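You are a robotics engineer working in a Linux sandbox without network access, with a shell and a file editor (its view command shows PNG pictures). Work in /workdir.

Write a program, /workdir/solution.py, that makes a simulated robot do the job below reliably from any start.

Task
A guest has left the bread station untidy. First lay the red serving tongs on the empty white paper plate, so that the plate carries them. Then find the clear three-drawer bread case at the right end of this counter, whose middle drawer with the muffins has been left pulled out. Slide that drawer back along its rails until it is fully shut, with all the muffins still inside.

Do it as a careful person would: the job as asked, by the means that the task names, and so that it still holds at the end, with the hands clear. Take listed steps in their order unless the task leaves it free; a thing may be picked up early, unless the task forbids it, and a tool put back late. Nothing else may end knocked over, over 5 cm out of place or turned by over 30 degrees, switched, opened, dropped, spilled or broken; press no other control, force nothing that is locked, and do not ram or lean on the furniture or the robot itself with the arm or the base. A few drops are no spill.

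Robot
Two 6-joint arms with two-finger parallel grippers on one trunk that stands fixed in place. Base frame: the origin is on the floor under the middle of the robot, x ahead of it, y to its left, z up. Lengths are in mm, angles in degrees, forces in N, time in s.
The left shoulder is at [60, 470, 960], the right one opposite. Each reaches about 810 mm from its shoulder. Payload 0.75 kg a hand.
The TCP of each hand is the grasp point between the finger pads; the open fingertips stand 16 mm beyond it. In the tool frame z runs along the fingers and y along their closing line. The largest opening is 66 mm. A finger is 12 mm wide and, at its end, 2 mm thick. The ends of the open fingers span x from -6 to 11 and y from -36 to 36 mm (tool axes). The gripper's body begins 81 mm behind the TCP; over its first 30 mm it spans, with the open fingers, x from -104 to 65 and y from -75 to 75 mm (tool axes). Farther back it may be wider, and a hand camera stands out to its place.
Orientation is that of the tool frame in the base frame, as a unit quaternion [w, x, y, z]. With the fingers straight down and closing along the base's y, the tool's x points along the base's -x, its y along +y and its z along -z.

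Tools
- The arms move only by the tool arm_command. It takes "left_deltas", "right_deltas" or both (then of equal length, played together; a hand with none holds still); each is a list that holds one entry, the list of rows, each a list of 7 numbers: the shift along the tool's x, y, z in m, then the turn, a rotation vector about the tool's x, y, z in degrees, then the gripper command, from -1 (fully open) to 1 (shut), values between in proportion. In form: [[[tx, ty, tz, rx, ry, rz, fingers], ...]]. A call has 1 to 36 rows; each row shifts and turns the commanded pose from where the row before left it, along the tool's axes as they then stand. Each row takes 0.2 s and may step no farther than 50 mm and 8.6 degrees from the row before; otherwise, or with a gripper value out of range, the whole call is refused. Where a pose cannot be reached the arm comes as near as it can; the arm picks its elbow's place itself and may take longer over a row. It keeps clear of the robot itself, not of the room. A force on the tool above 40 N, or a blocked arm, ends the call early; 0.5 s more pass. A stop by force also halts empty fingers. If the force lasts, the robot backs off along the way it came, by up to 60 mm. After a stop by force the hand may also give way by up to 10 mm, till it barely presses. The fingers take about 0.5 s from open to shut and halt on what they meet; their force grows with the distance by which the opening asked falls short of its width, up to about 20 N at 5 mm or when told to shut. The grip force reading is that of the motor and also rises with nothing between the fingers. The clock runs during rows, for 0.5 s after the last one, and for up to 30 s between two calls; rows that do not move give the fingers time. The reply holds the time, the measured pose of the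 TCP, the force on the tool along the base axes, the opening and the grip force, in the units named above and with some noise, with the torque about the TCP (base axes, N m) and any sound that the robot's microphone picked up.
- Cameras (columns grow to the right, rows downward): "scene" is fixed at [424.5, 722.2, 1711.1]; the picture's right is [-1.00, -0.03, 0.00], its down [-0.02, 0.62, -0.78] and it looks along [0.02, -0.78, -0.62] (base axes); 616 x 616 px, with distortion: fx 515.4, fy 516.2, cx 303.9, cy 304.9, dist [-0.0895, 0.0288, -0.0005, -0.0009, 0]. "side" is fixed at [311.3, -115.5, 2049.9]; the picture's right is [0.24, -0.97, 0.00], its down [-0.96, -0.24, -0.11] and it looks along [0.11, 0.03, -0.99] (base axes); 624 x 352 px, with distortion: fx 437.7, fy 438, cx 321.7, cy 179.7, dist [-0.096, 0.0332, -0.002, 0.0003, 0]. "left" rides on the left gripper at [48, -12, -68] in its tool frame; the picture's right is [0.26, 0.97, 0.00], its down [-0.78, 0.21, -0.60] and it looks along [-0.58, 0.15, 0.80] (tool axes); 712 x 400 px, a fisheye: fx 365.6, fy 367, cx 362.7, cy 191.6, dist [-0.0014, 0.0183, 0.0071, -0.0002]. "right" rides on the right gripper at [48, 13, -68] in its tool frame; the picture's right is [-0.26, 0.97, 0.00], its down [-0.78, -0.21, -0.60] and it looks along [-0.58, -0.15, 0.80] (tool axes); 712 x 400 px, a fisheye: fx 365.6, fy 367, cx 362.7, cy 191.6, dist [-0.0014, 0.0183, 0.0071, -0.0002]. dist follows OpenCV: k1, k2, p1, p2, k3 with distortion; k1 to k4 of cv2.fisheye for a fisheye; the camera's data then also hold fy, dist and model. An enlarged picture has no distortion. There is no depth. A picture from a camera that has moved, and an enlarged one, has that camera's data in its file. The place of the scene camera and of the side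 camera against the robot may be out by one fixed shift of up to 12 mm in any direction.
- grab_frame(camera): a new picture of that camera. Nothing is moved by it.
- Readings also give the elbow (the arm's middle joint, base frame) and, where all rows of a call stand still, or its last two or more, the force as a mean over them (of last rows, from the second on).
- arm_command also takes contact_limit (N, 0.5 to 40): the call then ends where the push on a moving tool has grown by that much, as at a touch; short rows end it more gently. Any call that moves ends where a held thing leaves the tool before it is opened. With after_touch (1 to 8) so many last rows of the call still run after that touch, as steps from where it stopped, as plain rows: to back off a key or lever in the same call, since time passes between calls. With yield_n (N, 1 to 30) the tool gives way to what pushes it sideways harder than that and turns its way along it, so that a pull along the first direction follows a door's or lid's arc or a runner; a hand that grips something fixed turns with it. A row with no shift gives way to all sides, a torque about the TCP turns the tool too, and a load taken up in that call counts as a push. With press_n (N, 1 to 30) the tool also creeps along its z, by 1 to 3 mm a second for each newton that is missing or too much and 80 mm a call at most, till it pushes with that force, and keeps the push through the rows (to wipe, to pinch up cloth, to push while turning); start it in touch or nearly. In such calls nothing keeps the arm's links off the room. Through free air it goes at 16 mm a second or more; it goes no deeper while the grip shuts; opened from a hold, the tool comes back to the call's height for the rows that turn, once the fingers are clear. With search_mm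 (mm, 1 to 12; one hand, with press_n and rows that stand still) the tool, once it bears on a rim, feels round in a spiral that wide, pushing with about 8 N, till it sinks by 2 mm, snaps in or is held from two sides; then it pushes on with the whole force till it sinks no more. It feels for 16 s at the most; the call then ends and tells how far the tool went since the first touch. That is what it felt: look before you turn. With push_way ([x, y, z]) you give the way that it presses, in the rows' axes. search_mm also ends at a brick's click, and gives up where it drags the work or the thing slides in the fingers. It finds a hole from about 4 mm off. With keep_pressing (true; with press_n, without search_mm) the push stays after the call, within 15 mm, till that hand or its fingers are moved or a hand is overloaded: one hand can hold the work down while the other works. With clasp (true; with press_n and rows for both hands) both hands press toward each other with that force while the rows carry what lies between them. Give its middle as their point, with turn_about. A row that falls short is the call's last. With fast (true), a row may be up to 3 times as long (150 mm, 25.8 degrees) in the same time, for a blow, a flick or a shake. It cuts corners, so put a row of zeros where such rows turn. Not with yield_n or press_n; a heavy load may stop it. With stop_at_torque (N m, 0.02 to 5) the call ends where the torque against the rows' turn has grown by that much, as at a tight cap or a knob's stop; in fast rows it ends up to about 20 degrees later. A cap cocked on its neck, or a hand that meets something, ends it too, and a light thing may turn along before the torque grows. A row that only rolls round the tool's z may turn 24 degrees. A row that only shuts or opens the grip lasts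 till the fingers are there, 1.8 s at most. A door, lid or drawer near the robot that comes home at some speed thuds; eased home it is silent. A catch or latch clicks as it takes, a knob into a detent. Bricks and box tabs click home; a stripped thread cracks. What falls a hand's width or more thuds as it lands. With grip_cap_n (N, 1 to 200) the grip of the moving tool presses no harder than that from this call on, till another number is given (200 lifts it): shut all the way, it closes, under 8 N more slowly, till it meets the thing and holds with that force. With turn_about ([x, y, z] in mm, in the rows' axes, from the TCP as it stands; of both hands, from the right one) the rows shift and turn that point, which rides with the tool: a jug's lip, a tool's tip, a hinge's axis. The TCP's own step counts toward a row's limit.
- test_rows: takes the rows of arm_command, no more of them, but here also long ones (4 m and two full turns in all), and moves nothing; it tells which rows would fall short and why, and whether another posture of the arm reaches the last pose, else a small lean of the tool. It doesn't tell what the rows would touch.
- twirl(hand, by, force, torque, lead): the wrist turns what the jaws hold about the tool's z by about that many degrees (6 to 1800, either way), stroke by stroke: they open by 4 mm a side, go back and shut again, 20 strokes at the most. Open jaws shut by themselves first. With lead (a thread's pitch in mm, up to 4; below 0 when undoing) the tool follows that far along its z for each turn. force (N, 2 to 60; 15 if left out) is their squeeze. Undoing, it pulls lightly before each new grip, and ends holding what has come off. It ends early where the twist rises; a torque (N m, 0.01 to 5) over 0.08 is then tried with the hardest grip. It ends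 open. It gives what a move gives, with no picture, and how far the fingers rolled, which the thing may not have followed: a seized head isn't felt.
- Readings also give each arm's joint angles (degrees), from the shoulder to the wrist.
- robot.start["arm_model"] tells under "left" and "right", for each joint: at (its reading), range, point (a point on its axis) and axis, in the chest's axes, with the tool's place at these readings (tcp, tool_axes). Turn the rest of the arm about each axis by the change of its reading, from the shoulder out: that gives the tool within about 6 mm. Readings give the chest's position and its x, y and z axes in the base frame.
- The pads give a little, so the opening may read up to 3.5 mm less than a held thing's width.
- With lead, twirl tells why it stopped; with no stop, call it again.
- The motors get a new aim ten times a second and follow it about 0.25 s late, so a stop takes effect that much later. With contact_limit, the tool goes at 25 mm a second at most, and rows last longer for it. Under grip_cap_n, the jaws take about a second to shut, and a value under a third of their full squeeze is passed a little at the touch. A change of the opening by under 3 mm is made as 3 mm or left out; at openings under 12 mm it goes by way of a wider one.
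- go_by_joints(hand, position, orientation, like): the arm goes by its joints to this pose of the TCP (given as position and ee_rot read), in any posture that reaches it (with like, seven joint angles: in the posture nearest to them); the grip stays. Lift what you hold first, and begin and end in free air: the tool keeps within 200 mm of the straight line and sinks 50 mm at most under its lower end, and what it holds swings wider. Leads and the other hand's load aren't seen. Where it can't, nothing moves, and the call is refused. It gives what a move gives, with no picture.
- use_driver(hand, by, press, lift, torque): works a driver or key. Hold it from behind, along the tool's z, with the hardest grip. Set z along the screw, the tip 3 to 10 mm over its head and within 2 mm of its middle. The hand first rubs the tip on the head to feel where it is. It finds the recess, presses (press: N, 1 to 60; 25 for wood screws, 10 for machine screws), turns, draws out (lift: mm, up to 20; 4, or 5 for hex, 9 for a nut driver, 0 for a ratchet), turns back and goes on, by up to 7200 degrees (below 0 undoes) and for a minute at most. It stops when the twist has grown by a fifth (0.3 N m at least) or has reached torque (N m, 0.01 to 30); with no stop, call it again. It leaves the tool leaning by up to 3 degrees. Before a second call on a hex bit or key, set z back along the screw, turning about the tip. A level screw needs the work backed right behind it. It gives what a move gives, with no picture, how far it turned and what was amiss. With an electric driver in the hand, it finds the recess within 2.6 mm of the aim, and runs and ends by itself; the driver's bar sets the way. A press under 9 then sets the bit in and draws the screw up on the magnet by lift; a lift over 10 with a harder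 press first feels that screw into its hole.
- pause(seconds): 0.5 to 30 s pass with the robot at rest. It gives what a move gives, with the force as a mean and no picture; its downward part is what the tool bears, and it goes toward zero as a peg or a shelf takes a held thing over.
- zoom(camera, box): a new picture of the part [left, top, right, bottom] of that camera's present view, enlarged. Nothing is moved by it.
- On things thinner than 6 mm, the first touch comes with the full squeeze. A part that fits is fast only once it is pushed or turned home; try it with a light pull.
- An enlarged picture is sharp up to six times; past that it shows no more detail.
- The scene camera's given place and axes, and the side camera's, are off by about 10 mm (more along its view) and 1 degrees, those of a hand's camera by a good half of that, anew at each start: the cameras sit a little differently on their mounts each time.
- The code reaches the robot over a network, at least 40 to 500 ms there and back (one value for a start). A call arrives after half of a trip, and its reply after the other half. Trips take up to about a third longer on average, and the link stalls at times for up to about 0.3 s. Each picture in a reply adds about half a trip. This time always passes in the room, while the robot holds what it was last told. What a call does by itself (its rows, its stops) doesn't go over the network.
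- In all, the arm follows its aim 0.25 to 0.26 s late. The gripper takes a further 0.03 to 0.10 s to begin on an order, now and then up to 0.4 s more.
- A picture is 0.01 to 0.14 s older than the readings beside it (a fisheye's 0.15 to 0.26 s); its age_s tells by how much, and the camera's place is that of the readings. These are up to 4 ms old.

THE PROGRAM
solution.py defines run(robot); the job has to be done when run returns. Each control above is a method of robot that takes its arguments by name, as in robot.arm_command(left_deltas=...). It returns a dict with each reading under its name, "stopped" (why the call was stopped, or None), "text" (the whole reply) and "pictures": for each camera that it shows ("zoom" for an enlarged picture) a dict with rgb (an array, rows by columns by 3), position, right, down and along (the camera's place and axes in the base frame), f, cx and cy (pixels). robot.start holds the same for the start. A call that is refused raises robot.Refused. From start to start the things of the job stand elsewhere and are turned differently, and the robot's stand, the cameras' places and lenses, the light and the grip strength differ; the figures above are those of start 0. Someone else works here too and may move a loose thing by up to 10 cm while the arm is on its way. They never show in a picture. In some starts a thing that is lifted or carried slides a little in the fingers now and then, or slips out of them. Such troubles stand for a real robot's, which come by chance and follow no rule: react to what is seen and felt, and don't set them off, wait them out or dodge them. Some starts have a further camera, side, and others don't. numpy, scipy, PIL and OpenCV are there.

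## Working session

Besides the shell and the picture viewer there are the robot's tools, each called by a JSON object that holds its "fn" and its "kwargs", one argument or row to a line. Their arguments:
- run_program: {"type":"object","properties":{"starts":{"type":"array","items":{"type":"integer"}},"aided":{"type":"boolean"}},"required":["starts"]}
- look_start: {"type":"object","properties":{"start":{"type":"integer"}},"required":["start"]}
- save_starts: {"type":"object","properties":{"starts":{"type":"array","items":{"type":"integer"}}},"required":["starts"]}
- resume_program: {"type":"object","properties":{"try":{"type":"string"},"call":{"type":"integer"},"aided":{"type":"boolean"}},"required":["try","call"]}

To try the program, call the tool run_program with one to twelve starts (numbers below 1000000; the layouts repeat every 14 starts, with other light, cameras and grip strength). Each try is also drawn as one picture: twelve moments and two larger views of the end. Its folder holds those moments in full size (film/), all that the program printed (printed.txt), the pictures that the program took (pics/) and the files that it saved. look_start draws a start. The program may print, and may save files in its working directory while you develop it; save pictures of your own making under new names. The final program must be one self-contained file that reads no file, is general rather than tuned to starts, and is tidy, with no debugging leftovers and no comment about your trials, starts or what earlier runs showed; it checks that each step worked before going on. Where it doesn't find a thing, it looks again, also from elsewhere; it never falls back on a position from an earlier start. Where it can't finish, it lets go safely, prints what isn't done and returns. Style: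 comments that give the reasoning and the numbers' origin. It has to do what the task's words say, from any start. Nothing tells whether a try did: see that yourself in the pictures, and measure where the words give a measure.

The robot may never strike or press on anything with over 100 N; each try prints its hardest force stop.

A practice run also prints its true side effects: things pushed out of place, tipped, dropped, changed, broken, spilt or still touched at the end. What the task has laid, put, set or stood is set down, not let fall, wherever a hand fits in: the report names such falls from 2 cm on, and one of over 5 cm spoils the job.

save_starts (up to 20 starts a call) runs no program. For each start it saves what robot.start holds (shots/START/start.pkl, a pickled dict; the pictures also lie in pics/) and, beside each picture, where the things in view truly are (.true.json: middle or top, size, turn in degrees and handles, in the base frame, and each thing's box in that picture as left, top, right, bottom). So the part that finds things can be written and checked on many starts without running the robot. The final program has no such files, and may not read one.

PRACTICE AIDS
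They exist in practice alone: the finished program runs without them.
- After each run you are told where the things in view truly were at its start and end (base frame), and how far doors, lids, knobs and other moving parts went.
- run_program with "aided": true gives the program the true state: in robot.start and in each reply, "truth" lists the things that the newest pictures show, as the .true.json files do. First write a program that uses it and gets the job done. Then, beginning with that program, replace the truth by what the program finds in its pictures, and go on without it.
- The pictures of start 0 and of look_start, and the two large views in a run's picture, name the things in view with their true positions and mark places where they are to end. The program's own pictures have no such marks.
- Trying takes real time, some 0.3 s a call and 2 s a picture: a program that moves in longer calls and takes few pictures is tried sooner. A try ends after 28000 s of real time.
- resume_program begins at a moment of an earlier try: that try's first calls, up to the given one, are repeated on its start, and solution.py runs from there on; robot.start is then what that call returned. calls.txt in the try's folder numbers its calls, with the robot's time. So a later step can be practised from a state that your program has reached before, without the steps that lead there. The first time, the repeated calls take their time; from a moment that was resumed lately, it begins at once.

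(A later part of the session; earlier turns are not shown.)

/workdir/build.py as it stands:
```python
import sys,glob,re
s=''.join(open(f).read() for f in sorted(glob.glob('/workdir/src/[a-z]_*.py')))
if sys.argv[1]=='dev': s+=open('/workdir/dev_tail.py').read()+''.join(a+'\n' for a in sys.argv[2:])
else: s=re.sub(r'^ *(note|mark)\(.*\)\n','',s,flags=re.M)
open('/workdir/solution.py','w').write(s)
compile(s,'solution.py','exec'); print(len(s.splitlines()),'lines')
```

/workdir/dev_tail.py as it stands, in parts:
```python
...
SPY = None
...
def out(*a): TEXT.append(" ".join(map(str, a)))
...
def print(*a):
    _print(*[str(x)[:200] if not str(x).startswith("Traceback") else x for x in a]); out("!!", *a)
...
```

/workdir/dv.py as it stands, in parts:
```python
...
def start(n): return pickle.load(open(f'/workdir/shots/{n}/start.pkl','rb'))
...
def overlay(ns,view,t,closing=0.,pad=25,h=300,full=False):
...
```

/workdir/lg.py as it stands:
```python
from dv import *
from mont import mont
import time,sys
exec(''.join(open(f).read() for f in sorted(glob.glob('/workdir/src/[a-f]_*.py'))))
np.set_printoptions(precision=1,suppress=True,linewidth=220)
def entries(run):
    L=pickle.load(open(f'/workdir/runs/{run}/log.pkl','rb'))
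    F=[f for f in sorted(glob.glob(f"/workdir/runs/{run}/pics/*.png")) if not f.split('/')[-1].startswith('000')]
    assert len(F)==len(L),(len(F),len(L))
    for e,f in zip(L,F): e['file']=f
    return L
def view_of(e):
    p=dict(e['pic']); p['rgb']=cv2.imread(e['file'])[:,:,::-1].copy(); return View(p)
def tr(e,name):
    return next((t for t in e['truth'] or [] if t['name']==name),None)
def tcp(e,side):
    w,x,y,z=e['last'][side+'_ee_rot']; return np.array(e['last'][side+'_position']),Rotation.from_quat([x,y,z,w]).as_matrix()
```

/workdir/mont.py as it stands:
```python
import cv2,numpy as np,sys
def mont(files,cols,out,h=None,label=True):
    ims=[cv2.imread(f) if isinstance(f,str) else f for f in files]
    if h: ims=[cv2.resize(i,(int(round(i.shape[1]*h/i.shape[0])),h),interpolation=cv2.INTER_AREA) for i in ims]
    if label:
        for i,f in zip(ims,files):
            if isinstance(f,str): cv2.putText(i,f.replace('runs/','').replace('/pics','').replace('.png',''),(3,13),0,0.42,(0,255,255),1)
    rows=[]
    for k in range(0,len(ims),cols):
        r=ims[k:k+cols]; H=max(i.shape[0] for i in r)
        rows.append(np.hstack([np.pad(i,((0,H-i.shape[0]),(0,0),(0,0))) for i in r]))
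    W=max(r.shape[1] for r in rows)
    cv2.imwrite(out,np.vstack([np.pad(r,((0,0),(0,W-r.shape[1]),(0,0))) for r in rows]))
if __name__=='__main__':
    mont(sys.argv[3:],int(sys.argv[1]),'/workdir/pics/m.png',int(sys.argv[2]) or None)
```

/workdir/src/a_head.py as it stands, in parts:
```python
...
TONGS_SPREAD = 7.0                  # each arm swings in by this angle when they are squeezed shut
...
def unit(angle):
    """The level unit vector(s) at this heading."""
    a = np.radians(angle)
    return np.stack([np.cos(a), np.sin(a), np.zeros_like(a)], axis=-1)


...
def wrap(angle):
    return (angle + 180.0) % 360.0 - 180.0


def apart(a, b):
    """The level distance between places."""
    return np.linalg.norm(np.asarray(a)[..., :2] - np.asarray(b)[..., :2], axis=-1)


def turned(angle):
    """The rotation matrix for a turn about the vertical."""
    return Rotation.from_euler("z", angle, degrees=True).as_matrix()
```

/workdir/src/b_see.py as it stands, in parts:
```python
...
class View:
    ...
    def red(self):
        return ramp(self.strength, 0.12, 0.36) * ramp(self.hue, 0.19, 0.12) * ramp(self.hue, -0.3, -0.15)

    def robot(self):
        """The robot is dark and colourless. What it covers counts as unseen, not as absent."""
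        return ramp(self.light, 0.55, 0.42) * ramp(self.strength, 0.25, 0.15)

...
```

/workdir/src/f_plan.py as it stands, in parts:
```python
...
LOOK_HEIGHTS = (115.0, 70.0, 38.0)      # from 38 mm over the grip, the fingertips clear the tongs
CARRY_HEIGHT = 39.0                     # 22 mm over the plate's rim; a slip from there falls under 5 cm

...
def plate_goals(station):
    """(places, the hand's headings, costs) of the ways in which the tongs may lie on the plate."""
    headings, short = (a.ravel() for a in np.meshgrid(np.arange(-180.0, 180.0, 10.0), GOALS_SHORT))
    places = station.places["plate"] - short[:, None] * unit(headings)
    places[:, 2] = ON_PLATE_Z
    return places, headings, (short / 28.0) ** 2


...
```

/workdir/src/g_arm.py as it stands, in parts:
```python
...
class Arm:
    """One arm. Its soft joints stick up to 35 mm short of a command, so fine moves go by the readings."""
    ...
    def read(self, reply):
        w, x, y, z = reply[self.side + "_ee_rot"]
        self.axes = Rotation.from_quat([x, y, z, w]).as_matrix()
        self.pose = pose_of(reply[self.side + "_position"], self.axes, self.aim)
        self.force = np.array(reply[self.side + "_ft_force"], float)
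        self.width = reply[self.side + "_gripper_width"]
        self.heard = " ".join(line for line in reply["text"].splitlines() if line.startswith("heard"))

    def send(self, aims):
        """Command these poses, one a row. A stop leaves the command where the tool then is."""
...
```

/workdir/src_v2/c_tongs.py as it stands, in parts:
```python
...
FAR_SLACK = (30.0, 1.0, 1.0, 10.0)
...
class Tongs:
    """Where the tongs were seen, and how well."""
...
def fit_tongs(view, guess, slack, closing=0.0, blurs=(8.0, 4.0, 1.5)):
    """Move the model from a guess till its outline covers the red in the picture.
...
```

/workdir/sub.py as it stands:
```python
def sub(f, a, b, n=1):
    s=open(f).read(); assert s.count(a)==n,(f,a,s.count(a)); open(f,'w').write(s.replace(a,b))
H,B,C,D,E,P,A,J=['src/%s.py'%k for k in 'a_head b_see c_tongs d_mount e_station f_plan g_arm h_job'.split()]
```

View /workdir/runs/015_start33/film.png

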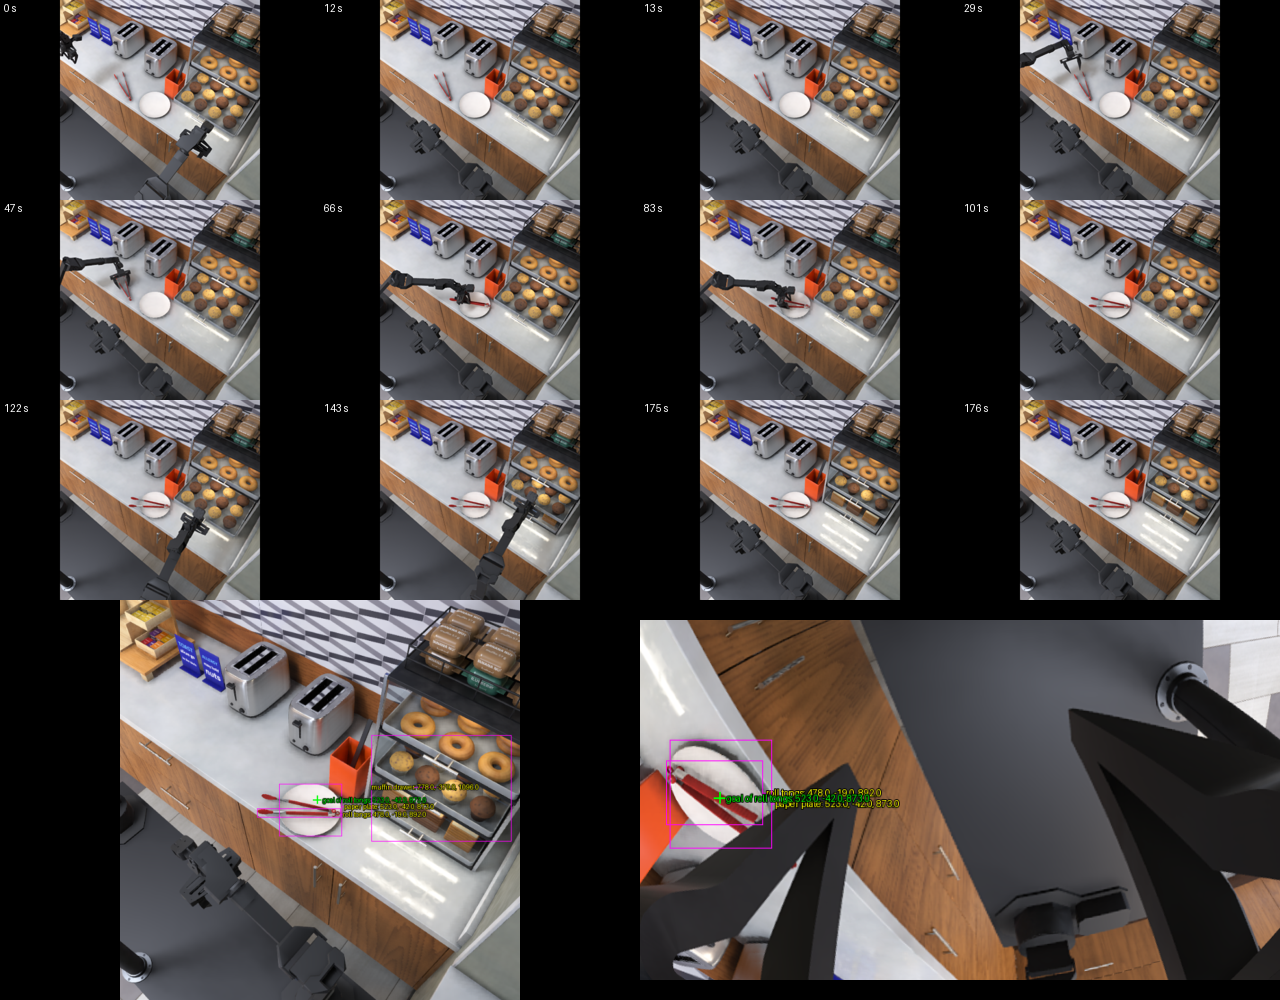

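```bash
cd /workdir && grep -h "## tie" runs/015_start97/trace.txt runs/015_start20/trace.txt; cat > t22.py <<'EOF'
def note(*a): pass
exec(open('lg.py').read())
ims=[]
for run in sys.argv[1:]:
    for e in entries(run):
        if e['cam']=='scene' and 8<e['last']['left_gripper_width']<20:
            v=view_of(e); t=tr(e,'roll tongs'); p,ax=tcp(e,'left')
            a=t['yaw']+7; g=Tongs(np.array(t['handles'][0])+15*unit(a),turned(a))
            f=fit_tongs(v,g,FAR_SLACK,TONGS_SPREAD); f=fit_tongs(v,f,FAR_SLACK,TONGS_SPREAD); print(run,'%.2f %.2f'%(f.match,f.seen),f.place-g.place,wrap(f.heading-a))
            ims.append(overlay(globals(),v,f,TONGS_SPREAD,h=260))
            v.rgb=np.dstack([v.red(),v.red()*0,v.robot()])*255; ims.append(overlay(globals(),v,f,TONGS_SPREAD,h=260))
mont(ims,4,'pics/m.png')
EOF
python3 t22.py 015_start97 015_start20
```

```text
## tie scene (0.90 0.84 -0.93 [28.6  7.7  2.2]) [0. 0. 0.]
## tie scene (0.70 0.65 3.17 [ -1.5 -21.1   1.5]) [28.6  7.7  0. ]
## tie scene (0.71 0.50 -1.72 [-7.9 -9.8  1.1]) [28.6  7.7  0. ]
## tie scene (0.96 1.00 1.49 [-31.2  55.1   0.2]) [0. 0. 0.]
## tie scene (0.93 0.68 3.76 [-2.1  4.2  0.2]) [-31.2  55.1   0. ]
## tie scene (0.66 0.36 -1.79 [  8.3 -10.2   2.4]) [-33.2  59.3   0. ]
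015_start97 0.59 0.63 [ 2.9 16.4  0.1] -2.868474540253146
015_start97 0.73 0.44 [-8.6  4.7 -0.5] -0.28152009082185714
015_start20 0.00 0.68 [  1.5 -39.6  -0.7] 26.77338343626434
015_start20 0.00 0.00 [10.   6.4  5. ] -12.39658911315189
```

View /workdir/pics/m.png

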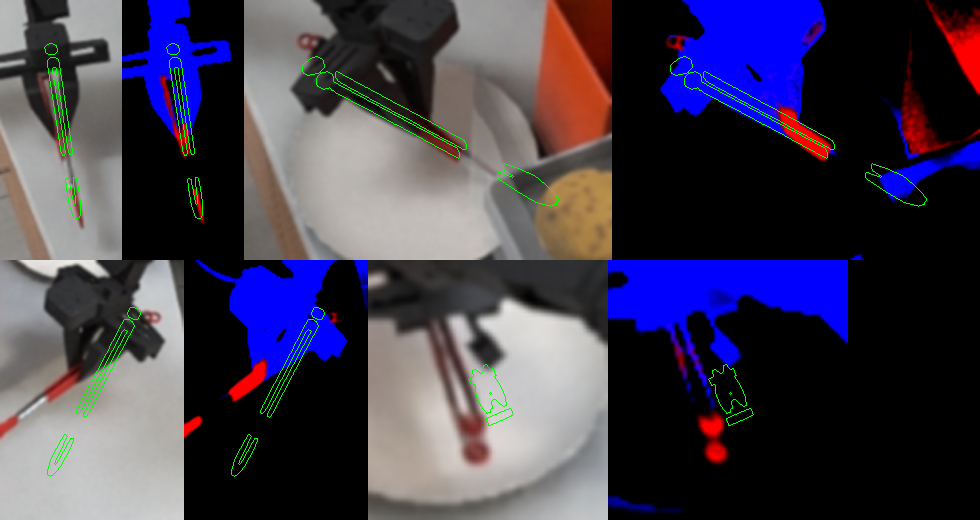

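```bash
cd /workdir && python3 - <<'EOF'
from sub import *
sub(P,"(short / 28.0) ** 2","(short / 21.0) ** 2")
sub(P,"CARRY_HEIGHT = 39.0                     # 22 mm","CARRY_HEIGHT = 42.0                     # 25 mm")
open('dev_tail.py','a').write('''SLIP = {}
_reach = Arm.reach
def _slipping(arm, *a, **k):
    _reach(arm, *a, **k)
    if SLIP and arm.fingers == 1 and 8 < arm.width < 20:
        plate = next(t["centre"] for t in SPY.start["truth"] if t["name"] == "paper plate")
        if apart(arm.pose, plate) < SLIP.get(int(plate[0]), 0):
            SLIP.clear(); out("!! Try dev: tongs let go on purpose at %.0f" % apart(arm.pose, plate))
            arm.fingers = -1.0; arm.send([arm.aim] * 2); arm.fingers = 1.0; arm.send([arm.aim] * 3)
Arm.reach = _slipping
''')
EOF
OMP_NUM_THREADS=1 python3 t11.py | cut -c1-75; python3 build.py dev "SLIP = {516: 130, 460: 170, 522: 110, 564: 100, 492: 140, 529: 200}"
```

```text
0 left plate=1 cost 1.18 margin 6 tilt 37 short 0 off 0 [533. 264. 885.  15
1 left plate=1 cost 1.25 margin 2 tilt 26 short 0 off 0 [511. 205. 885.  24
2 left plate=1 cost 1.46 margin 10 tilt 37 short 17 off 0 [592. 201. 885.  
3 left plate=1 cost 0.94 margin 17 tilt 32 short 0 off 10 [430. 279. 882. -
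4 left plate=1 cost 0.57 margin 22 tilt 32 short 0 off 0 [ 497.  286.  885.
5 left plate=1 cost 1.59 margin 11 tilt 37 short 17 off 0 [ 501.  241.  885
6 left plate=1 cost 1.42 margin 3 tilt 32 short 0 off 0 [501. 301. 885.  40
7 right plate=1 cost 2.88 margin 6 tilt 37 short 17 off 0 [513.  11. 885.  
8 left plate=1 cost 0.92 margin 10 tilt 32 short 0 off 0 [524. 194. 885. -2
9 left plate=1 cost 0.35 margin 27 tilt 26 short 0 off 0 [471. 307. 885. -3
10 left plate=1 cost 1.45 margin 13 tilt 37 short 17 off 10 [514. 193. 885.
11 left plate=1 cost 0.41 margin 25 tilt 20 short 0 off 0 [ 452.  261.  885
12 left plate=1 cost 0.78 margin 10 tilt 32 short 0 off 0 [497. 244. 885. -
13 left plate=1 cost 1.12 margin 15 tilt 37 short 0 off 10 [481. 271. 885. 
1288 lines
```

{"fn": "run_program", "kwargs": {
  "starts": [28,31,47,30,35,27],
  "aided": true
}}

```text
start 28: the program ran to its end; ended at 302 s after 137 calls; force stops 0; side effects: none; picture: runs/016_start28/film.png
truly, at the start (base frame, mm): roll tongs middle [520.0, 246.0, 880.0], turned -165.0 degrees; paper plate middle [516.0, -1.0, 873.0], turned -91.0 degrees; muffin drawer middle [600.0, -353.0, 1096.0], slid to 150.0 (shut 0.0, open 230.0); muffin middle [548.0, -491.0, 1104.0], turned -13.0 degrees; muffin middle [551.0, -397.0, 1104.0], turned 11.0 degrees; muffin middle [552.0, -306.0, 1104.0], turned 176.0 degrees; muffin middle [636.0, -492.0, 1104.0], turned -116.0 degrees; muffin middle [639.0, -399.0, 1104.0], turned 85.0 degrees; muffin middle [553.0, -215.0, 1104.0], turned 133.0 degrees; muffin middle [640.0, -309.0, 1104.0], turned 72.0 degrees; bagel middle [708.0, -474.0, 1273.0]; muffin middle [641.0, -216.0, 1104.0], turned 47.0 degrees; muffin middle [726.0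, -493.0, 1104.0], turned -87.0 degrees; muffin middle [727.0, -401.0, 1104.0], turned 95.0 degrees; bagel middle [709.0, -356.0, 1273.0]
truly, at the end (base frame, mm): roll tongs middle [500.0, 5.0, 894.0], turned 106.0 degrees; paper plate middle [511.0, -3.0, 873.0], turned -84.0 degrees; muffin drawer middle [750.0, -356.0, 1096.0], slid to -0.0 (shut 0.0, open 230.0)
truly, parts that move: muffin drawer slides from 0 (shut) to 230 (open) mm: 150 at the start, -0 to 150 on the way, -0 at the end; bagel toaster cancel button slides from 0 (shut) to 2 (open) mm: -0 at the start, -0 to -0 on the way, -0 at the end; bagel toaster browning dial turns from 0 (shut) to 250 (open) degrees: 100 at the start, 100 to 100 on the way, 100 at the end; bagel toaster lever slides from 0 (shut) to 76 (open) mm: -0 at the start, -0 to -0 on the way, -0 at the end; bread toaster browning dial turns from 0 (shut) to 250 (open) degrees: 100 at the start, 100 to 100 on the way, 100 at the end; bread toaster lever slides from 0 (shut) to 76 (open) mm: -0 at the start, -0 to -0 on the way, -0 at the end; bread cupboard door turns from 0 (shut) to 100 (open) degrees: 0 at the start, 0 to 0 on the way, 0 at the end; bagel drawer slides from 0 (shut) to 230 (open) mm: -0 at the start, -0 to -0 on the way, -0 at the end
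Trying again: the fingers are at 0 mm, so they don't hold both arms of the tongs.
Done: the tongs lie on the plate and the drawer is shut.
cpu 26

start 31: the program ran to its end; ended at 261 s after 127 calls; force stops 0; side effects: none; picture: runs/016_start31/film.png
truly, at the start (base frame, mm): roll tongs middle [453.0, 281.0, 878.0], turned -36.0 degrees; paper plate middle [460.0, -46.0, 873.0], turned -90.0 degrees; muffin drawer middle [549.0, -396.0, 1096.0], slid to 150.0 (shut 0.0, open 230.0); muffin middle [501.0, -441.0, 1104.0], turned 12.0 degrees; muffin middle [499.0, -535.0, 1104.0], turned -12.0 degrees; muffin middle [500.0, -350.0, 1104.0], turned 176.0 degrees; muffin middle [589.0, -442.0, 1104.0], turned 86.0 degrees; muffin middle [500.0, -259.0, 1104.0], turned 134.0 degrees; muffin middle [587.0, -535.0, 1104.0], turned -115.0 degrees; muffin middle [588.0, -352.0, 1104.0], turned 73.0 degrees; muffin middle [588.0, -259.0, 1104.0], turned 48.0 degrees; bagel middle [659.0, -516.0, 1273.0]; muffin middle [676.0, -443.0, 1104.0], turned 96.0 degrees; bagel middle [658.0, -398.0, 1273.0]; muffin middle [676.0, -534.0, 1104.0], turned -86.0 degrees; muffin middle [677.0, -350.0, 1104.0], turned 97.0 degrees
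truly, at the end (base frame, mm): roll tongs middle [464.0, -59.0, 897.0], turned -70.0 degrees; paper plate middle [449.0, -43.0, 873.0], turned -90.0 degrees; muffin drawer middle [699.0, -397.0, 1096.0], slid to -0.0 (shut 0.0, open 230.0)
truly, parts that move: muffin drawer slides from 0 (shut) to 230 (open) mm: 150 at the start, -0 to 150 on the way, -0 at the end; bread toaster browning dial turns from 0 (shut) to 250 (open) degrees: 100 at the start, 100 to 100 on the way, 100 at the end; bread toaster cancel button slides from 0 (shut) to 2 (open) mm: -0 at the start, -0 to -0 on the way, -0 at the end; bagel toaster browning dial turns from 0 (shut) to 250 (open) degrees: 100 at the start, 100 to 100 on the way, 100 at the end; bread toaster lever slides from 0 (shut) to 76 (open) mm: -0 at the start, -0 to -0 on the way, -0 at the end; bagel toaster lever slides from 0 (shut) to 76 (open) mm: -0 at the start, -0 to -0 on the way, -0 at the end; bagel toaster cancel button slides from 0 (shut) to 2 (open) mm: -0 at the start, -0 to -0 on the way, -0 at the end; bread cupboard door turns from 0 (shut) to 100 (open) degrees: 0 at the start, 0 to 0 on the way, 0 at the end
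Trying again: the fingers are at 0 mm, so they don't hold both arms of the tongs.
Done: the tongs lie on the plate and the drawer is shut.
cpu 16

start 47: the program ran to its end; ended at 255 s after 134 calls; force stops 0; side effects: none; picture: runs/016_start47/film.png
truly, at the start (base frame, mm): roll tongs middle [487.0, 247.0, 880.0], turned 64.0 degrees; paper plate middle [522.0, -40.0, 873.0], turned -87.0 degrees; muffin drawer middle [628.0, -386.0, 1096.0], slid to 150.0 (shut 0.0, open 230.0); muffin middle [582.0, -433.0, 1104.0], turned 15.0 degrees; muffin middle [585.0, -527.0, 1104.0], turned -10.0 degrees; muffin middle [577.0, -342.0, 1104.0], turned 179.0 degrees; muffin middle [573.0, -251.0, 1104.0], turned 136.0 degrees; muffin middle [670.0, -430.0, 1104.0], turned 89.0 degrees; muffin middle [673.0, -523.0, 1104.0], turned -112.0 degrees; muffin middle [665.0, -339.0, 1104.0], turned 75.0 degrees; muffin middle [661.0, -246.0, 1104.0], turned 50.0 degrees
truly, at the end (base frame, mm): roll tongs middle [496.0, -29.0, 893.0], turned 121.0 degrees; paper plate middle [523.0, -44.0, 873.0], turned -85.0 degrees; muffin drawer middle [778.0, -379.0, 1096.0], slid to -0.0 (shut 0.0, open 230.0)
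truly, parts that move: muffin drawer slides from 0 (shut) to 230 (open) mm: 150 at the start, -0 to 150 on the way, -0 at the end; bread toaster browning dial turns from 0 (shut) to 250 (open) degrees: 100 at the start, 100 to 100 on the way, 100 at the end; bagel toaster browning dial turns from 0 (shut) to 250 (open) degrees: 100 at the start, 100 to 100 on the way, 100 at the end; bread toaster lever slides from 0 (shut) to 76 (open) mm: -0 at the start, -0 to -0 on the way, -0 at the end; bagel toaster lever slides from 0 (shut) to 76 (open) mm: -0 at the start, -0 to -0 on the way, -0 at the end; bagel toaster cancel button slides from 0 (shut) to 2 (open) mm: -0 at the start, -0 to -0 on the way, -0 at the end; bagel drawer slides from 0 (shut) to 230 (open) mm: -0 at the start, -0 to -0 on the way, -0 at the end
Trying again: the fingers are at 0 mm, so they don't hold both arms of the tongs.
Done: the tongs lie on the plate and the drawer is shut.
cpu 17

start 30: the program ran to its end; ended at 259 s after 128 calls; force stops 0; side effects: none; picture: runs/016_start30/film.png
truly, at the start (base frame, mm): roll tongs middle [591.0, 187.0, 880.0], turned 174.0 degrees; paper plate middle [564.0, 3.0, 873.0], turned -91.0 degrees; muffin drawer middle [648.0, -348.0, 1096.0], slid to 150.0 (shut 0.0, open 230.0); muffin middle [597.0, -487.0, 1104.0], turned -13.0 degrees; muffin middle [600.0, -393.0, 1104.0], turned 11.0 degrees; muffin middle [600.0, -301.0, 1104.0], turned 176.0 degrees; muffin middle [685.0, -488.0, 1104.0], turned -116.0 degrees; muffin middle [687.0, -395.0, 1104.0], turned 85.0 degrees; muffin middle [601.0, -210.0, 1104.0], turned 133.0 degrees; muffin middle [688.0, -304.0, 1104.0], turned 72.0 degrees
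truly, at the end (base frame, mm): roll tongs middle [543.0, 3.0, 895.0], turned 120.0 degrees; paper plate middle [567.0, 1.0, 873.0], turned -86.0 degrees; muffin drawer middle [798.0, -351.0, 1096.0], slid to -0.0 (shut 0.0, open 230.0)
truly, parts that move: muffin drawer slides from 0 (shut) to 230 (open) mm: 150 at the start, 0 to 150 on the way, -0 at the end; bagel toaster cancel button slides from 0 (shut) to 2 (open) mm: -0 at the start, -0 to -0 on the way, -0 at the end; bagel toaster browning dial turns from 0 (shut) to 250 (open) degrees: 100 at the start, 100 to 100 on the way, 100 at the end; bagel toaster lever slides from 0 (shut) to 76 (open) mm: -0 at the start, -0 to -0 on the way, -0 at the end; bread toaster browning dial turns from 0 (shut) to 250 (open) degrees: 100 at the start, 100 to 100 on the way, 100 at the end; bread toaster cancel button slides from 0 (shut) to 2 (open) mm: -0 at the start, -0 to -0 on the way, -0 at the end; bread toaster lever slides from 0 (shut) to 76 (open) mm: -0 at the start, -0 to -0 on the way, -0 at the end; bread cupboard door turns from 0 (shut) to 100 (open) degrees: 0 at the start, 0 to 0 on the way, 0 at the end
Trying again: the fingers are at 0 mm, so they don't hold both arms of the tongs.
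Done: the tongs lie on the plate and the drawer is shut.
cpu 16

start 35: the program ran to its end; ended at 247 s after 127 calls; force stops 0; side effects: none; picture: runs/016_start35/film.png
truly, at the start (base frame, mm): roll tongs middle [512.0, -4.0, 880.0], turned 174.0 degrees; paper plate middle [492.0, -200.0, 873.0], turned -95.0 degrees; muffin drawer middle [553.0, -556.0, 1096.0], slid to 150.0 (shut 0.0, open 230.0); muffin middle [508.0, -506.0, 1104.0], turned 172.0 degrees; muffin middle [515.0, -415.0, 1104.0], turned 129.0 degrees; muffin middle [501.0, -597.0, 1104.0], turned 8.0 degrees; muffin middle [493.0, -691.0, 1104.0], turned -17.0 degrees; muffin middle [595.0, -515.0, 1104.0], turned 68.0 degrees; muffin middle [603.0, -422.0, 1104.0], turned 43.0 degrees; muffin middle [589.0, -605.0, 1104.0], turned 82.0 degrees; muffin middle [580.0, -698.0, 1104.0], turned -119.0 degrees; muffin middle [685.0, -520.0, 1104.0], turned 92.0 degrees; bagel middle [661.0, -566.0, 1273.0]; bagel middle [674.0, -445.0, 1273.0]; muffin middle [691.0, -429.0, 1104.0], turned 156.0 degrees; muffin middle [676.0, -613.0, 1104.0], turned 92.0 degrees
truly, at the end (base frame, mm): roll tongs middle [486.0, -236.0, 893.0], turned -147.0 degrees; paper plate middle [493.0, -189.0, 873.0], turned -93.0 degrees; muffin drawer middle [702.0, -568.0, 1096.0], slid to -0.0 (shut 0.0, open 230.0)
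truly, parts that move: muffin drawer slides from 0 (shut) to 230 (open) mm: 150 at the start, -0 to 150 on the way, -0 at the end; bagel toaster browning dial turns from 0 (shut) to 250 (open) degrees: 100 at the start, 100 to 100 on the way, 100 at the end; bagel toaster cancel button slides from 0 (shut) to 2 (open) mm: -0 at the start, -0 to -0 on the way, -0 at the end; bagel toaster lever slides from 0 (shut) to 76 (open) mm: -0 at the start, -0 to -0 on the way, -0 at the end; bread toaster browning dial turns from 0 (shut) to 250 (open) degrees: 100 at the start, 100 to 100 on the way, 100 at the end; bread toaster cancel button slides from 0 (shut) to 2 (open) mm: -0 at the start, -0 to -0 on the way, -0 at the end; bread toaster lever slides from 0 (shut) to 76 (open) mm: -0 at the start, -0 to -0 on the way, -0 at the end; bread cupboard door turns from 0 (shut) to 100 (open) degrees: 0 at the start, 0 to 0 on the way, 0 at the end
Trying again: the fingers are at 0 mm, so they don't hold both arms of the tongs.
Done: the tongs lie on the plate and the drawer is shut.
cpu 30

start 27: the program ran to its end; ended at 248 s after 140 calls; force stops 0; side effects: none; picture: runs/016_start27/film.png
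truly, at the start (base frame, mm): roll tongs middle [493.0, 253.0, 880.0], turned -98.0 degrees; paper plate middle [529.0, -19.0, 873.0], turned -90.0 degrees; muffin drawer middle [619.0, -369.0, 1096.0], slid to 150.0 (shut 0.0, open 230.0); muffin middle [570.0, -508.0, 1104.0], turned -12.0 degrees; muffin middle [571.0, -414.0, 1104.0], turned 12.0 degrees; muffin middle [570.0, -323.0, 1104.0], turned 177.0 degrees; muffin middle [658.0, -508.0, 1104.0], turned -115.0 degrees; muffin middle [570.0, -232.0, 1104.0], turned 134.0 degrees; muffin middle [659.0, -415.0, 1104.0], turned 86.0 degrees; muffin middle [658.0, -324.0, 1104.0], turned 73.0 degrees; muffin middle [658.0, -232.0, 1104.0], turned 48.0 degrees; bagel middle [730.0, -488.0, 1273.0]
truly, at the end (base frame, mm): roll tongs middle [557.0, -33.0, 897.0], turned -60.0 degrees; paper plate middle [537.0, -22.0, 873.0], turned -102.0 degrees; muffin drawer middle [769.0, -369.0, 1096.0], slid to -0.0 (shut 0.0, open 230.0)
truly, parts that move: muffin drawer slides from 0 (shut) to 230 (open) mm: 150 at the start, -0 to 150 on the way, -0 at the end; bread toaster browning dial turns from 0 (shut) to 250 (open) degrees: 100 at the start, 100 to 100 on the way, 100 at the end; bagel toaster cancel button slides from 0 (shut) to 2 (open) mm: -0 at the start, -0 to -0 on the way, -0 at the end; bagel toaster browning dial turns from 0 (shut) to 250 (open) degrees: 100 at the start, 100 to 100 on the way, 100 at the end; bread toaster lever slides from 0 (shut) to 76 (open) mm: -0 at the start, -0 to -0 on the way, -0 at the end; bagel toaster lever slides from 0 (shut) to 76 (open) mm: -0 at the start, -0 to -0 on the way, -0 at the end; bread cupboard door turns from 0 (shut) to 100 (open) degrees: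 0 at the start, 0 to 0 on the way, 0 at the end; bagel drawer slides from 0 (shut) to 230 (open) mm: -0 at the start, -0 to -0 on the way, -0 at the end
Trying again: the fingers are at 0 mm, so they don't hold both arms of the tongs.
Done: the tongs lie on the plate and the drawer is shut.
cpu 25
```

```bash
cd /workdir && ls && python3 build.py final && wc -l solution.py && sed -n 1,330p solution.py
```

```text
base.py
build.py
cams.pkl
dev_tail.py
dv.py
ex.py
lg.py
mont.py
o1.txt
o2.txt
pics
r1.pkl
r2.pkl
runs
shots
solution.py
src
src_v1
src_v2
start0
sub.py
summ.py
t1.py
t10.py
t11.py
t12.py
t13.py
t14.py
t15.py
t16.py
t17.py
t18.py
t19.py
t2.py
t20.py
t21.py
t22.py
t3.py
t4.py
t5.py
t6.py
t7.py
t8.py
t9.py
1198 lines
1198 solution.py
"""Tidy the bread station: lay the tongs on the paper plate, then shut the muffin drawer.

Lengths are in mm, angles in degrees, forces in N; positions are in the base frame.

A fixed camera gives the lay of the counter, but is off by 2 to 4 cm as a whole. The hand camera,
calibrated on the fingertips in its own picture, guides the grasp. Where the tongs then are, by
the arm and by the fixed camera, ties the two together for the way to the plate.
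"""
import itertools
from collections import namedtuple
from dataclasses import dataclass

import cv2
import numpy as np
from scipy.ndimage import map_coordinates
from scipy.optimize import least_squares
from scipy.spatial.transform import Rotation

UP = np.array([0.0, 0.0, 1.0])

# Sizes of the station's things, measured in rectified pictures.
COUNTER_Z = 865.0
PLATE_RADIUS = 108.0
PLATE_RIM_Z = COUNTER_Z + 17.0
HOLDER_HALF = 55.0                  # the orange holder behind the plate is square
HOLDER_TOP_Z = COUNTER_Z + 200.0
MUFFIN_Z = COUNTER_Z + 258.0        # where a muffin's cap is widest
MUFFIN_PITCH = (88.0, 92.0)         # between rows (along the rails) and between columns
MUFFIN_RADIUS = 38.0
PANE_AHEAD = 52.0                   # from the front row's middle to the drawer's clear front
HANDLE_Z = COUNTER_Z + 231.0
CASE_DEPTH = 248.0                  # from the counter's edge to the case's front

# The tongs' frame: x runs from the hinge towards the blades, z is up when they lie on their side.
# Its origin is the grip point, near their centre of weight, where they are 42 mm wide and so
# leave 12 mm on either side in the open hand.
HINGE_X = -110.0
TONGS_Z = COUNTER_Z + 15.0          # they rest on the 30 mm high hinge knobs and blades
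ON_PLATE_Z = TONGS_Z + 14.0         # across the plate, their arms rest on its rim
TONGS_SPREAD = 7.0                  # each arm swings in by this angle when they are squeezed shut


class Trouble(Exception):
    """A step can't be finished; the message says what isn't done."""


class Setback(Trouble):
    """A step went wrong in a way that a fresh look and another try may mend."""


def unit(angle):
    """The level unit vector(s) at this heading."""
    a = np.radians(angle)
    return np.stack([np.cos(a), np.sin(a), np.zeros_like(a)], axis=-1)


def heading_of(vector):
    return np.degrees(np.arctan2(vector[..., 1], vector[..., 0]))


def wrap(angle):
    return (angle + 180.0) % 360.0 - 180.0


def apart(a, b):
    """The level distance between places."""
    return np.linalg.norm(np.asarray(a)[..., :2] - np.asarray(b)[..., :2], axis=-1)


def turned(angle):
    """The rotation matrix for a turn about the vertical."""
    return Rotation.from_euler("z", angle, degrees=True).as_matrix()


# ---------------------------------------------------------------------------------------------
# Pictures

# Things are searched for in plan views: pictures redrawn as seen from straight above, with
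# 2 mm cells, over all of the counter that either arm can reach. Rows run along x, columns along y.
CELL = 2.0
PLAN_X = np.arange(200.0, 900.0, CELL)
PLAN_Y = np.arange(-900.0, 800.0, CELL)

# What a search gives. Scores run from 0 to 1; the least that each search accepts lies between what
# a partly hidden thing scores and what the best look-alike does.
Find = namedtuple("Find", "score place heading")


def smooth(image, sigma):
    return cv2.GaussianBlur(np.asarray(image, np.float32), (0, 0), sigma)


def ramp(value, low, high):
    """0 at low, 1 at high, even in between."""
    return np.clip((value - low) / (high - low), 0.0, 1.0).astype(np.float32)


class View:
    """One picture with its camera, freed of its colour cast."""

    def __init__(self, picture):
        self.origin = np.array(picture["position"], float)
        self.axes = np.array([picture[k] for k in ("right", "down", "along")], float)
        self.focal = np.array([picture["f"], picture.get("fy", picture["f"])], float)
        self.centre = np.array([picture["cx"], picture["cy"]], float)
        self.dist = np.array(picture.get("dist", np.zeros(5)), float)
        self.fisheye = picture.get("model") == "fisheye"

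        # The bright, nearly colourless pixels are the counter and the plate: make them grey.
        rgb = smooth(picture["rgb"], 0.6) + 1.0
        sample = rgb[::3, ::3].reshape(-1, 3)
        level = sample.mean(axis=1)
        pale = np.ptp(sample, axis=1) < 0.3 * level
        pale &= level >= np.percentile(level[pale] if pale.any() else level, 60)
        grey = sample[pale] if pale.any() else np.full((1, 3), 150.0)
        self.rgb = rgb * np.median(grey.mean(axis=1, keepdims=True) / grey, axis=0).astype(np.float32)
        self.size = np.array(rgb.shape[1::-1])
        self.light = self.rgb.mean(axis=2) / np.float32(np.median(grey))    # 1 on the counter

        r, g, b = cv2.split(self.rgb)
        self.strength = (r - b) / (r + b + 12.0)    # 0 for grey; 12 keeps dark grain out of it
        # The hue stays the same where a thin part blends with grey. It is about 0.03 for the
        # tongs, 0.24 for the holder, 0.35 for the dark muffins and 0.6 for the light ones.
        self.hue = (g - b) / np.maximum(r - b, 4.0)

    def red(self):
        return ramp(self.strength, 0.12, 0.36) * ramp(self.hue, 0.19, 0.12) * ramp(self.hue, -0.3, -0.15)

    def robot(self):
        """The robot is dark and colourless. What it covers counts as unseen, not as absent."""
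        return ramp(self.light, 0.55, 0.42) * ramp(self.strength, 0.25, 0.15)

    def pixels(self, points):
        """Column and row of each point; far outside the picture for one behind the camera."""
        c = (np.asarray(points, float) - self.origin) @ self.axes.T
        off = np.maximum(np.hypot(c[..., 0], c[..., 1]), 1e-9)
        angle = np.arctan2(off, c[..., 2])
        k = self.dist
        if self.fisheye:
            a2 = np.minimum(angle, 1.5) ** 2
            radius = angle * (1 + a2 * (k[0] + a2 * (k[1] + a2 * (k[2] + a2 * k[3]))))
        else:
            # The tangential terms come to a fraction of a pixel and are left out.
            radius = np.tan(np.minimum(angle, 1.4))
            r2 = np.minimum(radius, 1.5) ** 2
            radius = radius * (1 + r2 * (k[0] + r2 * (k[1] + r2 * k[4])))
        return c[..., :2] * (radius / off)[..., None] * self.focal + self.centre

    def on_level(self, point, z):
        """The point at the height z that the camera sees in line with this one."""
        return point + (self.origin - point) * (z - point[2]) / (self.origin[2] - point[2])

    def plan(self, z, *images):
        """Plan views of these images on the level z, and which cells the picture covers."""
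        x, y = np.meshgrid(PLAN_X, PLAN_Y, indexing="ij")
        uv = self.pixels(np.stack([x, y, np.full_like(x, z)], axis=-1)).astype(np.float32)
        inside = ((uv >= 1) & (uv <= self.size - 2)).all(axis=-1)
        return [cv2.remap(np.asarray(i, np.float32), uv, None, cv2.INTER_LINEAR) * inside
                for i in images] + [inside]


def stencil(half):
    """The x and y offsets of the cells of a square kernel that reaches this far."""
    steps = np.arange(-int(half / CELL), int(half / CELL) + 1) * CELL
    return np.meshgrid(steps, steps, indexing="ij")


def correlate(image, kernel):
    return cv2.filter2D(image, -1, kernel.astype(np.float32), borderType=cv2.BORDER_CONSTANT)


def within(radius, place):
    """The cells of a plan view that lie this near to a place."""
    return np.hypot(PLAN_X[:, None] - place[0], PLAN_Y - place[1]) < radius


def peak(score, z, heading=0.0):
    """The best cell of a plan view of scores."""
    i, j = np.unravel_index(np.argmax(score), score.shape)
    return Find(float(score[i, j]), np.array([PLAN_X[i], PLAN_Y[j], z]), float(heading))


def best_of(finds, least):
    """The best of these finds, or None if it scores too little."""
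    best = max(finds, key=lambda find: find.score)
    return best if best.score > least else None


def slopes(view, z):
    """Plan views of the direction in which the picture brightens, 1 long at any clear edge."""
    light, inside = view.plan(z, view.light)
    level = smooth(np.log(light + 0.1), 0.9)
    gx, gy = np.gradient(level)
    # 1.2 % a cell is a little over the grain; the picture's own border is no edge.
    scale = cv2.erode(inside.astype(np.uint8), np.ones((9, 9), np.uint8)) / np.sqrt(gx ** 2 + gy ** 2 + 0.012 ** 2)
    return (gx * scale).astype(np.float32), (gy * scale).astype(np.float32)


def find_plate(view, near=None):
    """The plate's centre: a circle of its size that is brighter inside than out.

    Near a known place, within the 10 cm by which it may have been moved, a third of its rim will do.
    """
    gx, gy = slopes(view, PLATE_RIM_Z)
    covered, inside = view.plan(PLATE_RIM_Z, np.maximum(view.robot(), view.red()))
    free = (1.0 - cv2.dilate(covered, np.ones((7, 7), np.uint8))) * inside
    allowed, share = (1.0, 0.85) if near is None else (within(130.0, near), 0.35)
    x, y = stencil(PLATE_RADIUS + 15)
    radius = np.maximum(np.hypot(x, y), 1.0)
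    found = []
    for scale in (0.97, 0.985, 1.0, 1.015, 1.03):   # the camera's distance is uncertain by 2 %
        ring = np.exp(-0.5 * ((radius - scale * PLATE_RADIUS) / 1.5) ** 2)
        ring /= ring.sum()
        score = -correlate(gx * free, ring * x / radius) - correlate(gy * free, ring * y / radius)
        found.append(peak(allowed * score / np.maximum(correlate(free, ring), share), PLATE_RIM_Z))
    return best_of(found, 0.59 if near is None else 0.65)


def find_edge(view, plate):
    """A point on the counter's front edge; the heading points into the counter.

    It is the long straight line, 4 to 26 cm before the plate's middle, behind which it is brighter.
    """
    gx, gy = slopes(view, COUNTER_Z)
    inside, = view.plan(COUNTER_Z)
    depth, along = np.meshgrid(np.arange(-260.0, -40.0, CELL), np.arange(-450.0, 500.0, 5.0), indexing="ij")
    found = []
    for heading in np.arange(-14.0, 14.1, 0.25):    # the robot faces the counter
        inward, left = unit(heading), unit(heading + 90)
        p = plate + depth[..., None] * inward + along[..., None] * left
        cells = np.float32((p[..., 1::-1] - [PLAN_Y[0], PLAN_X[0]]) / CELL)
        step, shown = (cv2.remap(np.float32(image), cells, None, cv2.INTER_LINEAR)
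                       for image in (gx * inward[0] + gy * inward[1], inside))
        # A hand camera has little more than half of that length in view.
        score = (np.maximum(step, 0) ** 3).mean(axis=1) / np.maximum(shown.mean(axis=1), 0.6)
        found.append(Find(score.max(), plate + depth[np.argmax(score), 0] * inward, heading))
    return best_of(found, 0.55)


def find_holder(view, plate, heading):
    """The middle of the holder's foot: the upright box that best fills the orange behind the plate."""
    orange = ramp(view.strength, 0.4, 0.55) * ramp(view.hue, 0.33, 0.29) * ramp(view.hue, 0.05, 0.12)
    orange, _ = view.plan(COUNTER_Z, orange)
    # Seen on the counter's level, the box reaches from its foot to the shadow of its top.
    square = np.array([[a, b, 0.0] for a in (-1, 1) for b in (-1, 1)]) @ turned(heading).T * HOLDER_HALF
    grow = (view.origin[2] - COUNTER_Z) / (view.origin[2] - HOLDER_TOP_Z)
    behind = plate + (PLATE_RADIUS + HOLDER_HALF) * unit(heading)
    lean = (behind - view.origin) * (grow - 1)
    outline = np.vstack([square, square * grow + lean])[:, :2]
    half = int(np.abs(outline).max() / CELL) + 12
    shape = np.zeros((2 * half + 1, 2 * half + 1), np.uint8)
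    cv2.fillConvexPoly(shape, cv2.convexHull(np.int32(outline[:, ::-1] / CELL + half + 0.5)), 1)
    kernel = 2.0 * shape - cv2.dilate(shape, np.ones((17, 17), np.uint8))
    # Farther off there is wood of much the same colour. From the right, the drawer hides half the box.
    score = within(180.0, behind) * correlate(orange, kernel / shape.sum())
    return best_of([peak(score, COUNTER_Z, heading)], 0.22)


def find_muffins(view, heading):
    """The middle of the muffins' front row: they stand in rows of four, light and dark in turn."""
    baked = ramp(view.strength, 0.13, 0.22) * ramp(view.hue, 0.24, 0.3)
    light, dark, _ = view.plan(MUFFIN_Z, baked * ramp(view.hue, 0.48, 0.56) * ramp(view.light, 0.45, 0.6),
                               baked * ramp(view.hue, 0.5, 0.44) * ramp(view.light, 0.8, 0.65))
    x, y = stencil(280)
    found = []
    for angle in heading + np.arange(-4.0, 4.1, 2.0):
        inward, left = unit(angle), unit(angle + 90)
        u, v = x * inward[0] + y * inward[1], x * left[0] + y * left[1]
        fields = np.zeros((2,) + x.shape)
        # The case hides the third row from most sides, so it counts for little.
        for row, weight in enumerate((1.0, 0.8, 0.2)):
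            for column in range(4):
                cap = np.hypot(u - row * MUFFIN_PITCH[0], v - (column - 1.5) * MUFFIN_PITCH[1]) < MUFFIN_RADIUS
                fields[(row + column) % 2] += weight * cap
        fields /= fields[0].sum()
        for a, b in ((light, dark), (dark, light)):
            # Both kinds must be in their places: bagels or wood alone give no score.
            score = np.minimum(correlate(a - b, fields[0]) - correlate(a, fields[1]) * 0.3,
                               correlate(b - a, fields[1]) - correlate(b, fields[0]) * 0.3)
            found.append(peak(score, MUFFIN_Z, angle))
    return best_of(found, 0.4)


# ---------------------------------------------------------------------------------------------
# The tongs in a picture

# Sections through an arm's red parts: distance from the hinge, distance from the middle line,
# half thickness and half height. Bare steel lies between the sleeve and the blade.
SLEEVE = [(19, 7.5, 2.6, 8.5), (55, 11.7, 2.6, 8.3), (91, 16.0, 2.6, 8.0), (127, 20.2, 2.6, 7.8), (163, 24.5, 2.6, 7.5)]
BLADE = [(208, 30.0, 2.0, 4.5), (226, 32.2, 2.5, 11.0), (242, 33.8, 2.5, 14.0), (256, 33.8, 2.0, 10.5), (263, 33.5, 1.0, 3.0)]

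# How far a guess at the tongs may be off (sideways, in height, in tilt, in heading). A fixed camera
# is too far away to tell height or tilt; the hand, and its camera, is off level by some degrees.
FAR_SLACK = (30.0, 1.0, 1.0, 10.0)
NEAR_SLACK = (30.0, 15.0, 4.0, 8.0)


def tongs_parts(closing=0.0):
    """The red of the tongs as convex pieces of 16 points each, their arms swung in by closing."""
    ring = unit(np.arange(8) * 45.0 + 22.5)
    parts = []
    for side in (1, -1):
        swing = turned(-side * closing)
        for sections in (SLEEVE, BLADE):
            loops = [np.array([s, side * y, 0]) + ring[:, [2, 0, 1]] * [0, thick, high] / ring[0, 0]
                     for s, y, thick, high in sections]
            parts += [np.vstack(pair) @ swing.T for pair in zip(loops, loops[1:])]
        parts.append(np.vstack([8.3 * ring + [0, 0, side * z] for z in (10.5, 14.5)]))     # hinge knob
    parts.append(np.vstack([7.5 * ring + [-13, 0, z] for z in (-1.5, 1.5)]))               # hanging ring
    return np.array(parts) + [HINGE_X, 0, 0]


@dataclass
class Tongs:
    """Where the tongs were seen, and how well."""
    place: np.ndarray
    axes: np.ndarray
    match: float = 0.0      # overlap of the red that is seen with the red that is expected
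    seen: float = 0.0       # share of their length that is in view and uncovered

    @property
    def heading(self):
        return float(heading_of(self.axes[:, 0]))

    @property
    def sure(self):
        """Open, level tongs match other red things, such as the holder's utensils, by 0.7 at most."""
        return self.match > 0.8 and self.seen > 0.25

    def level(self):
```

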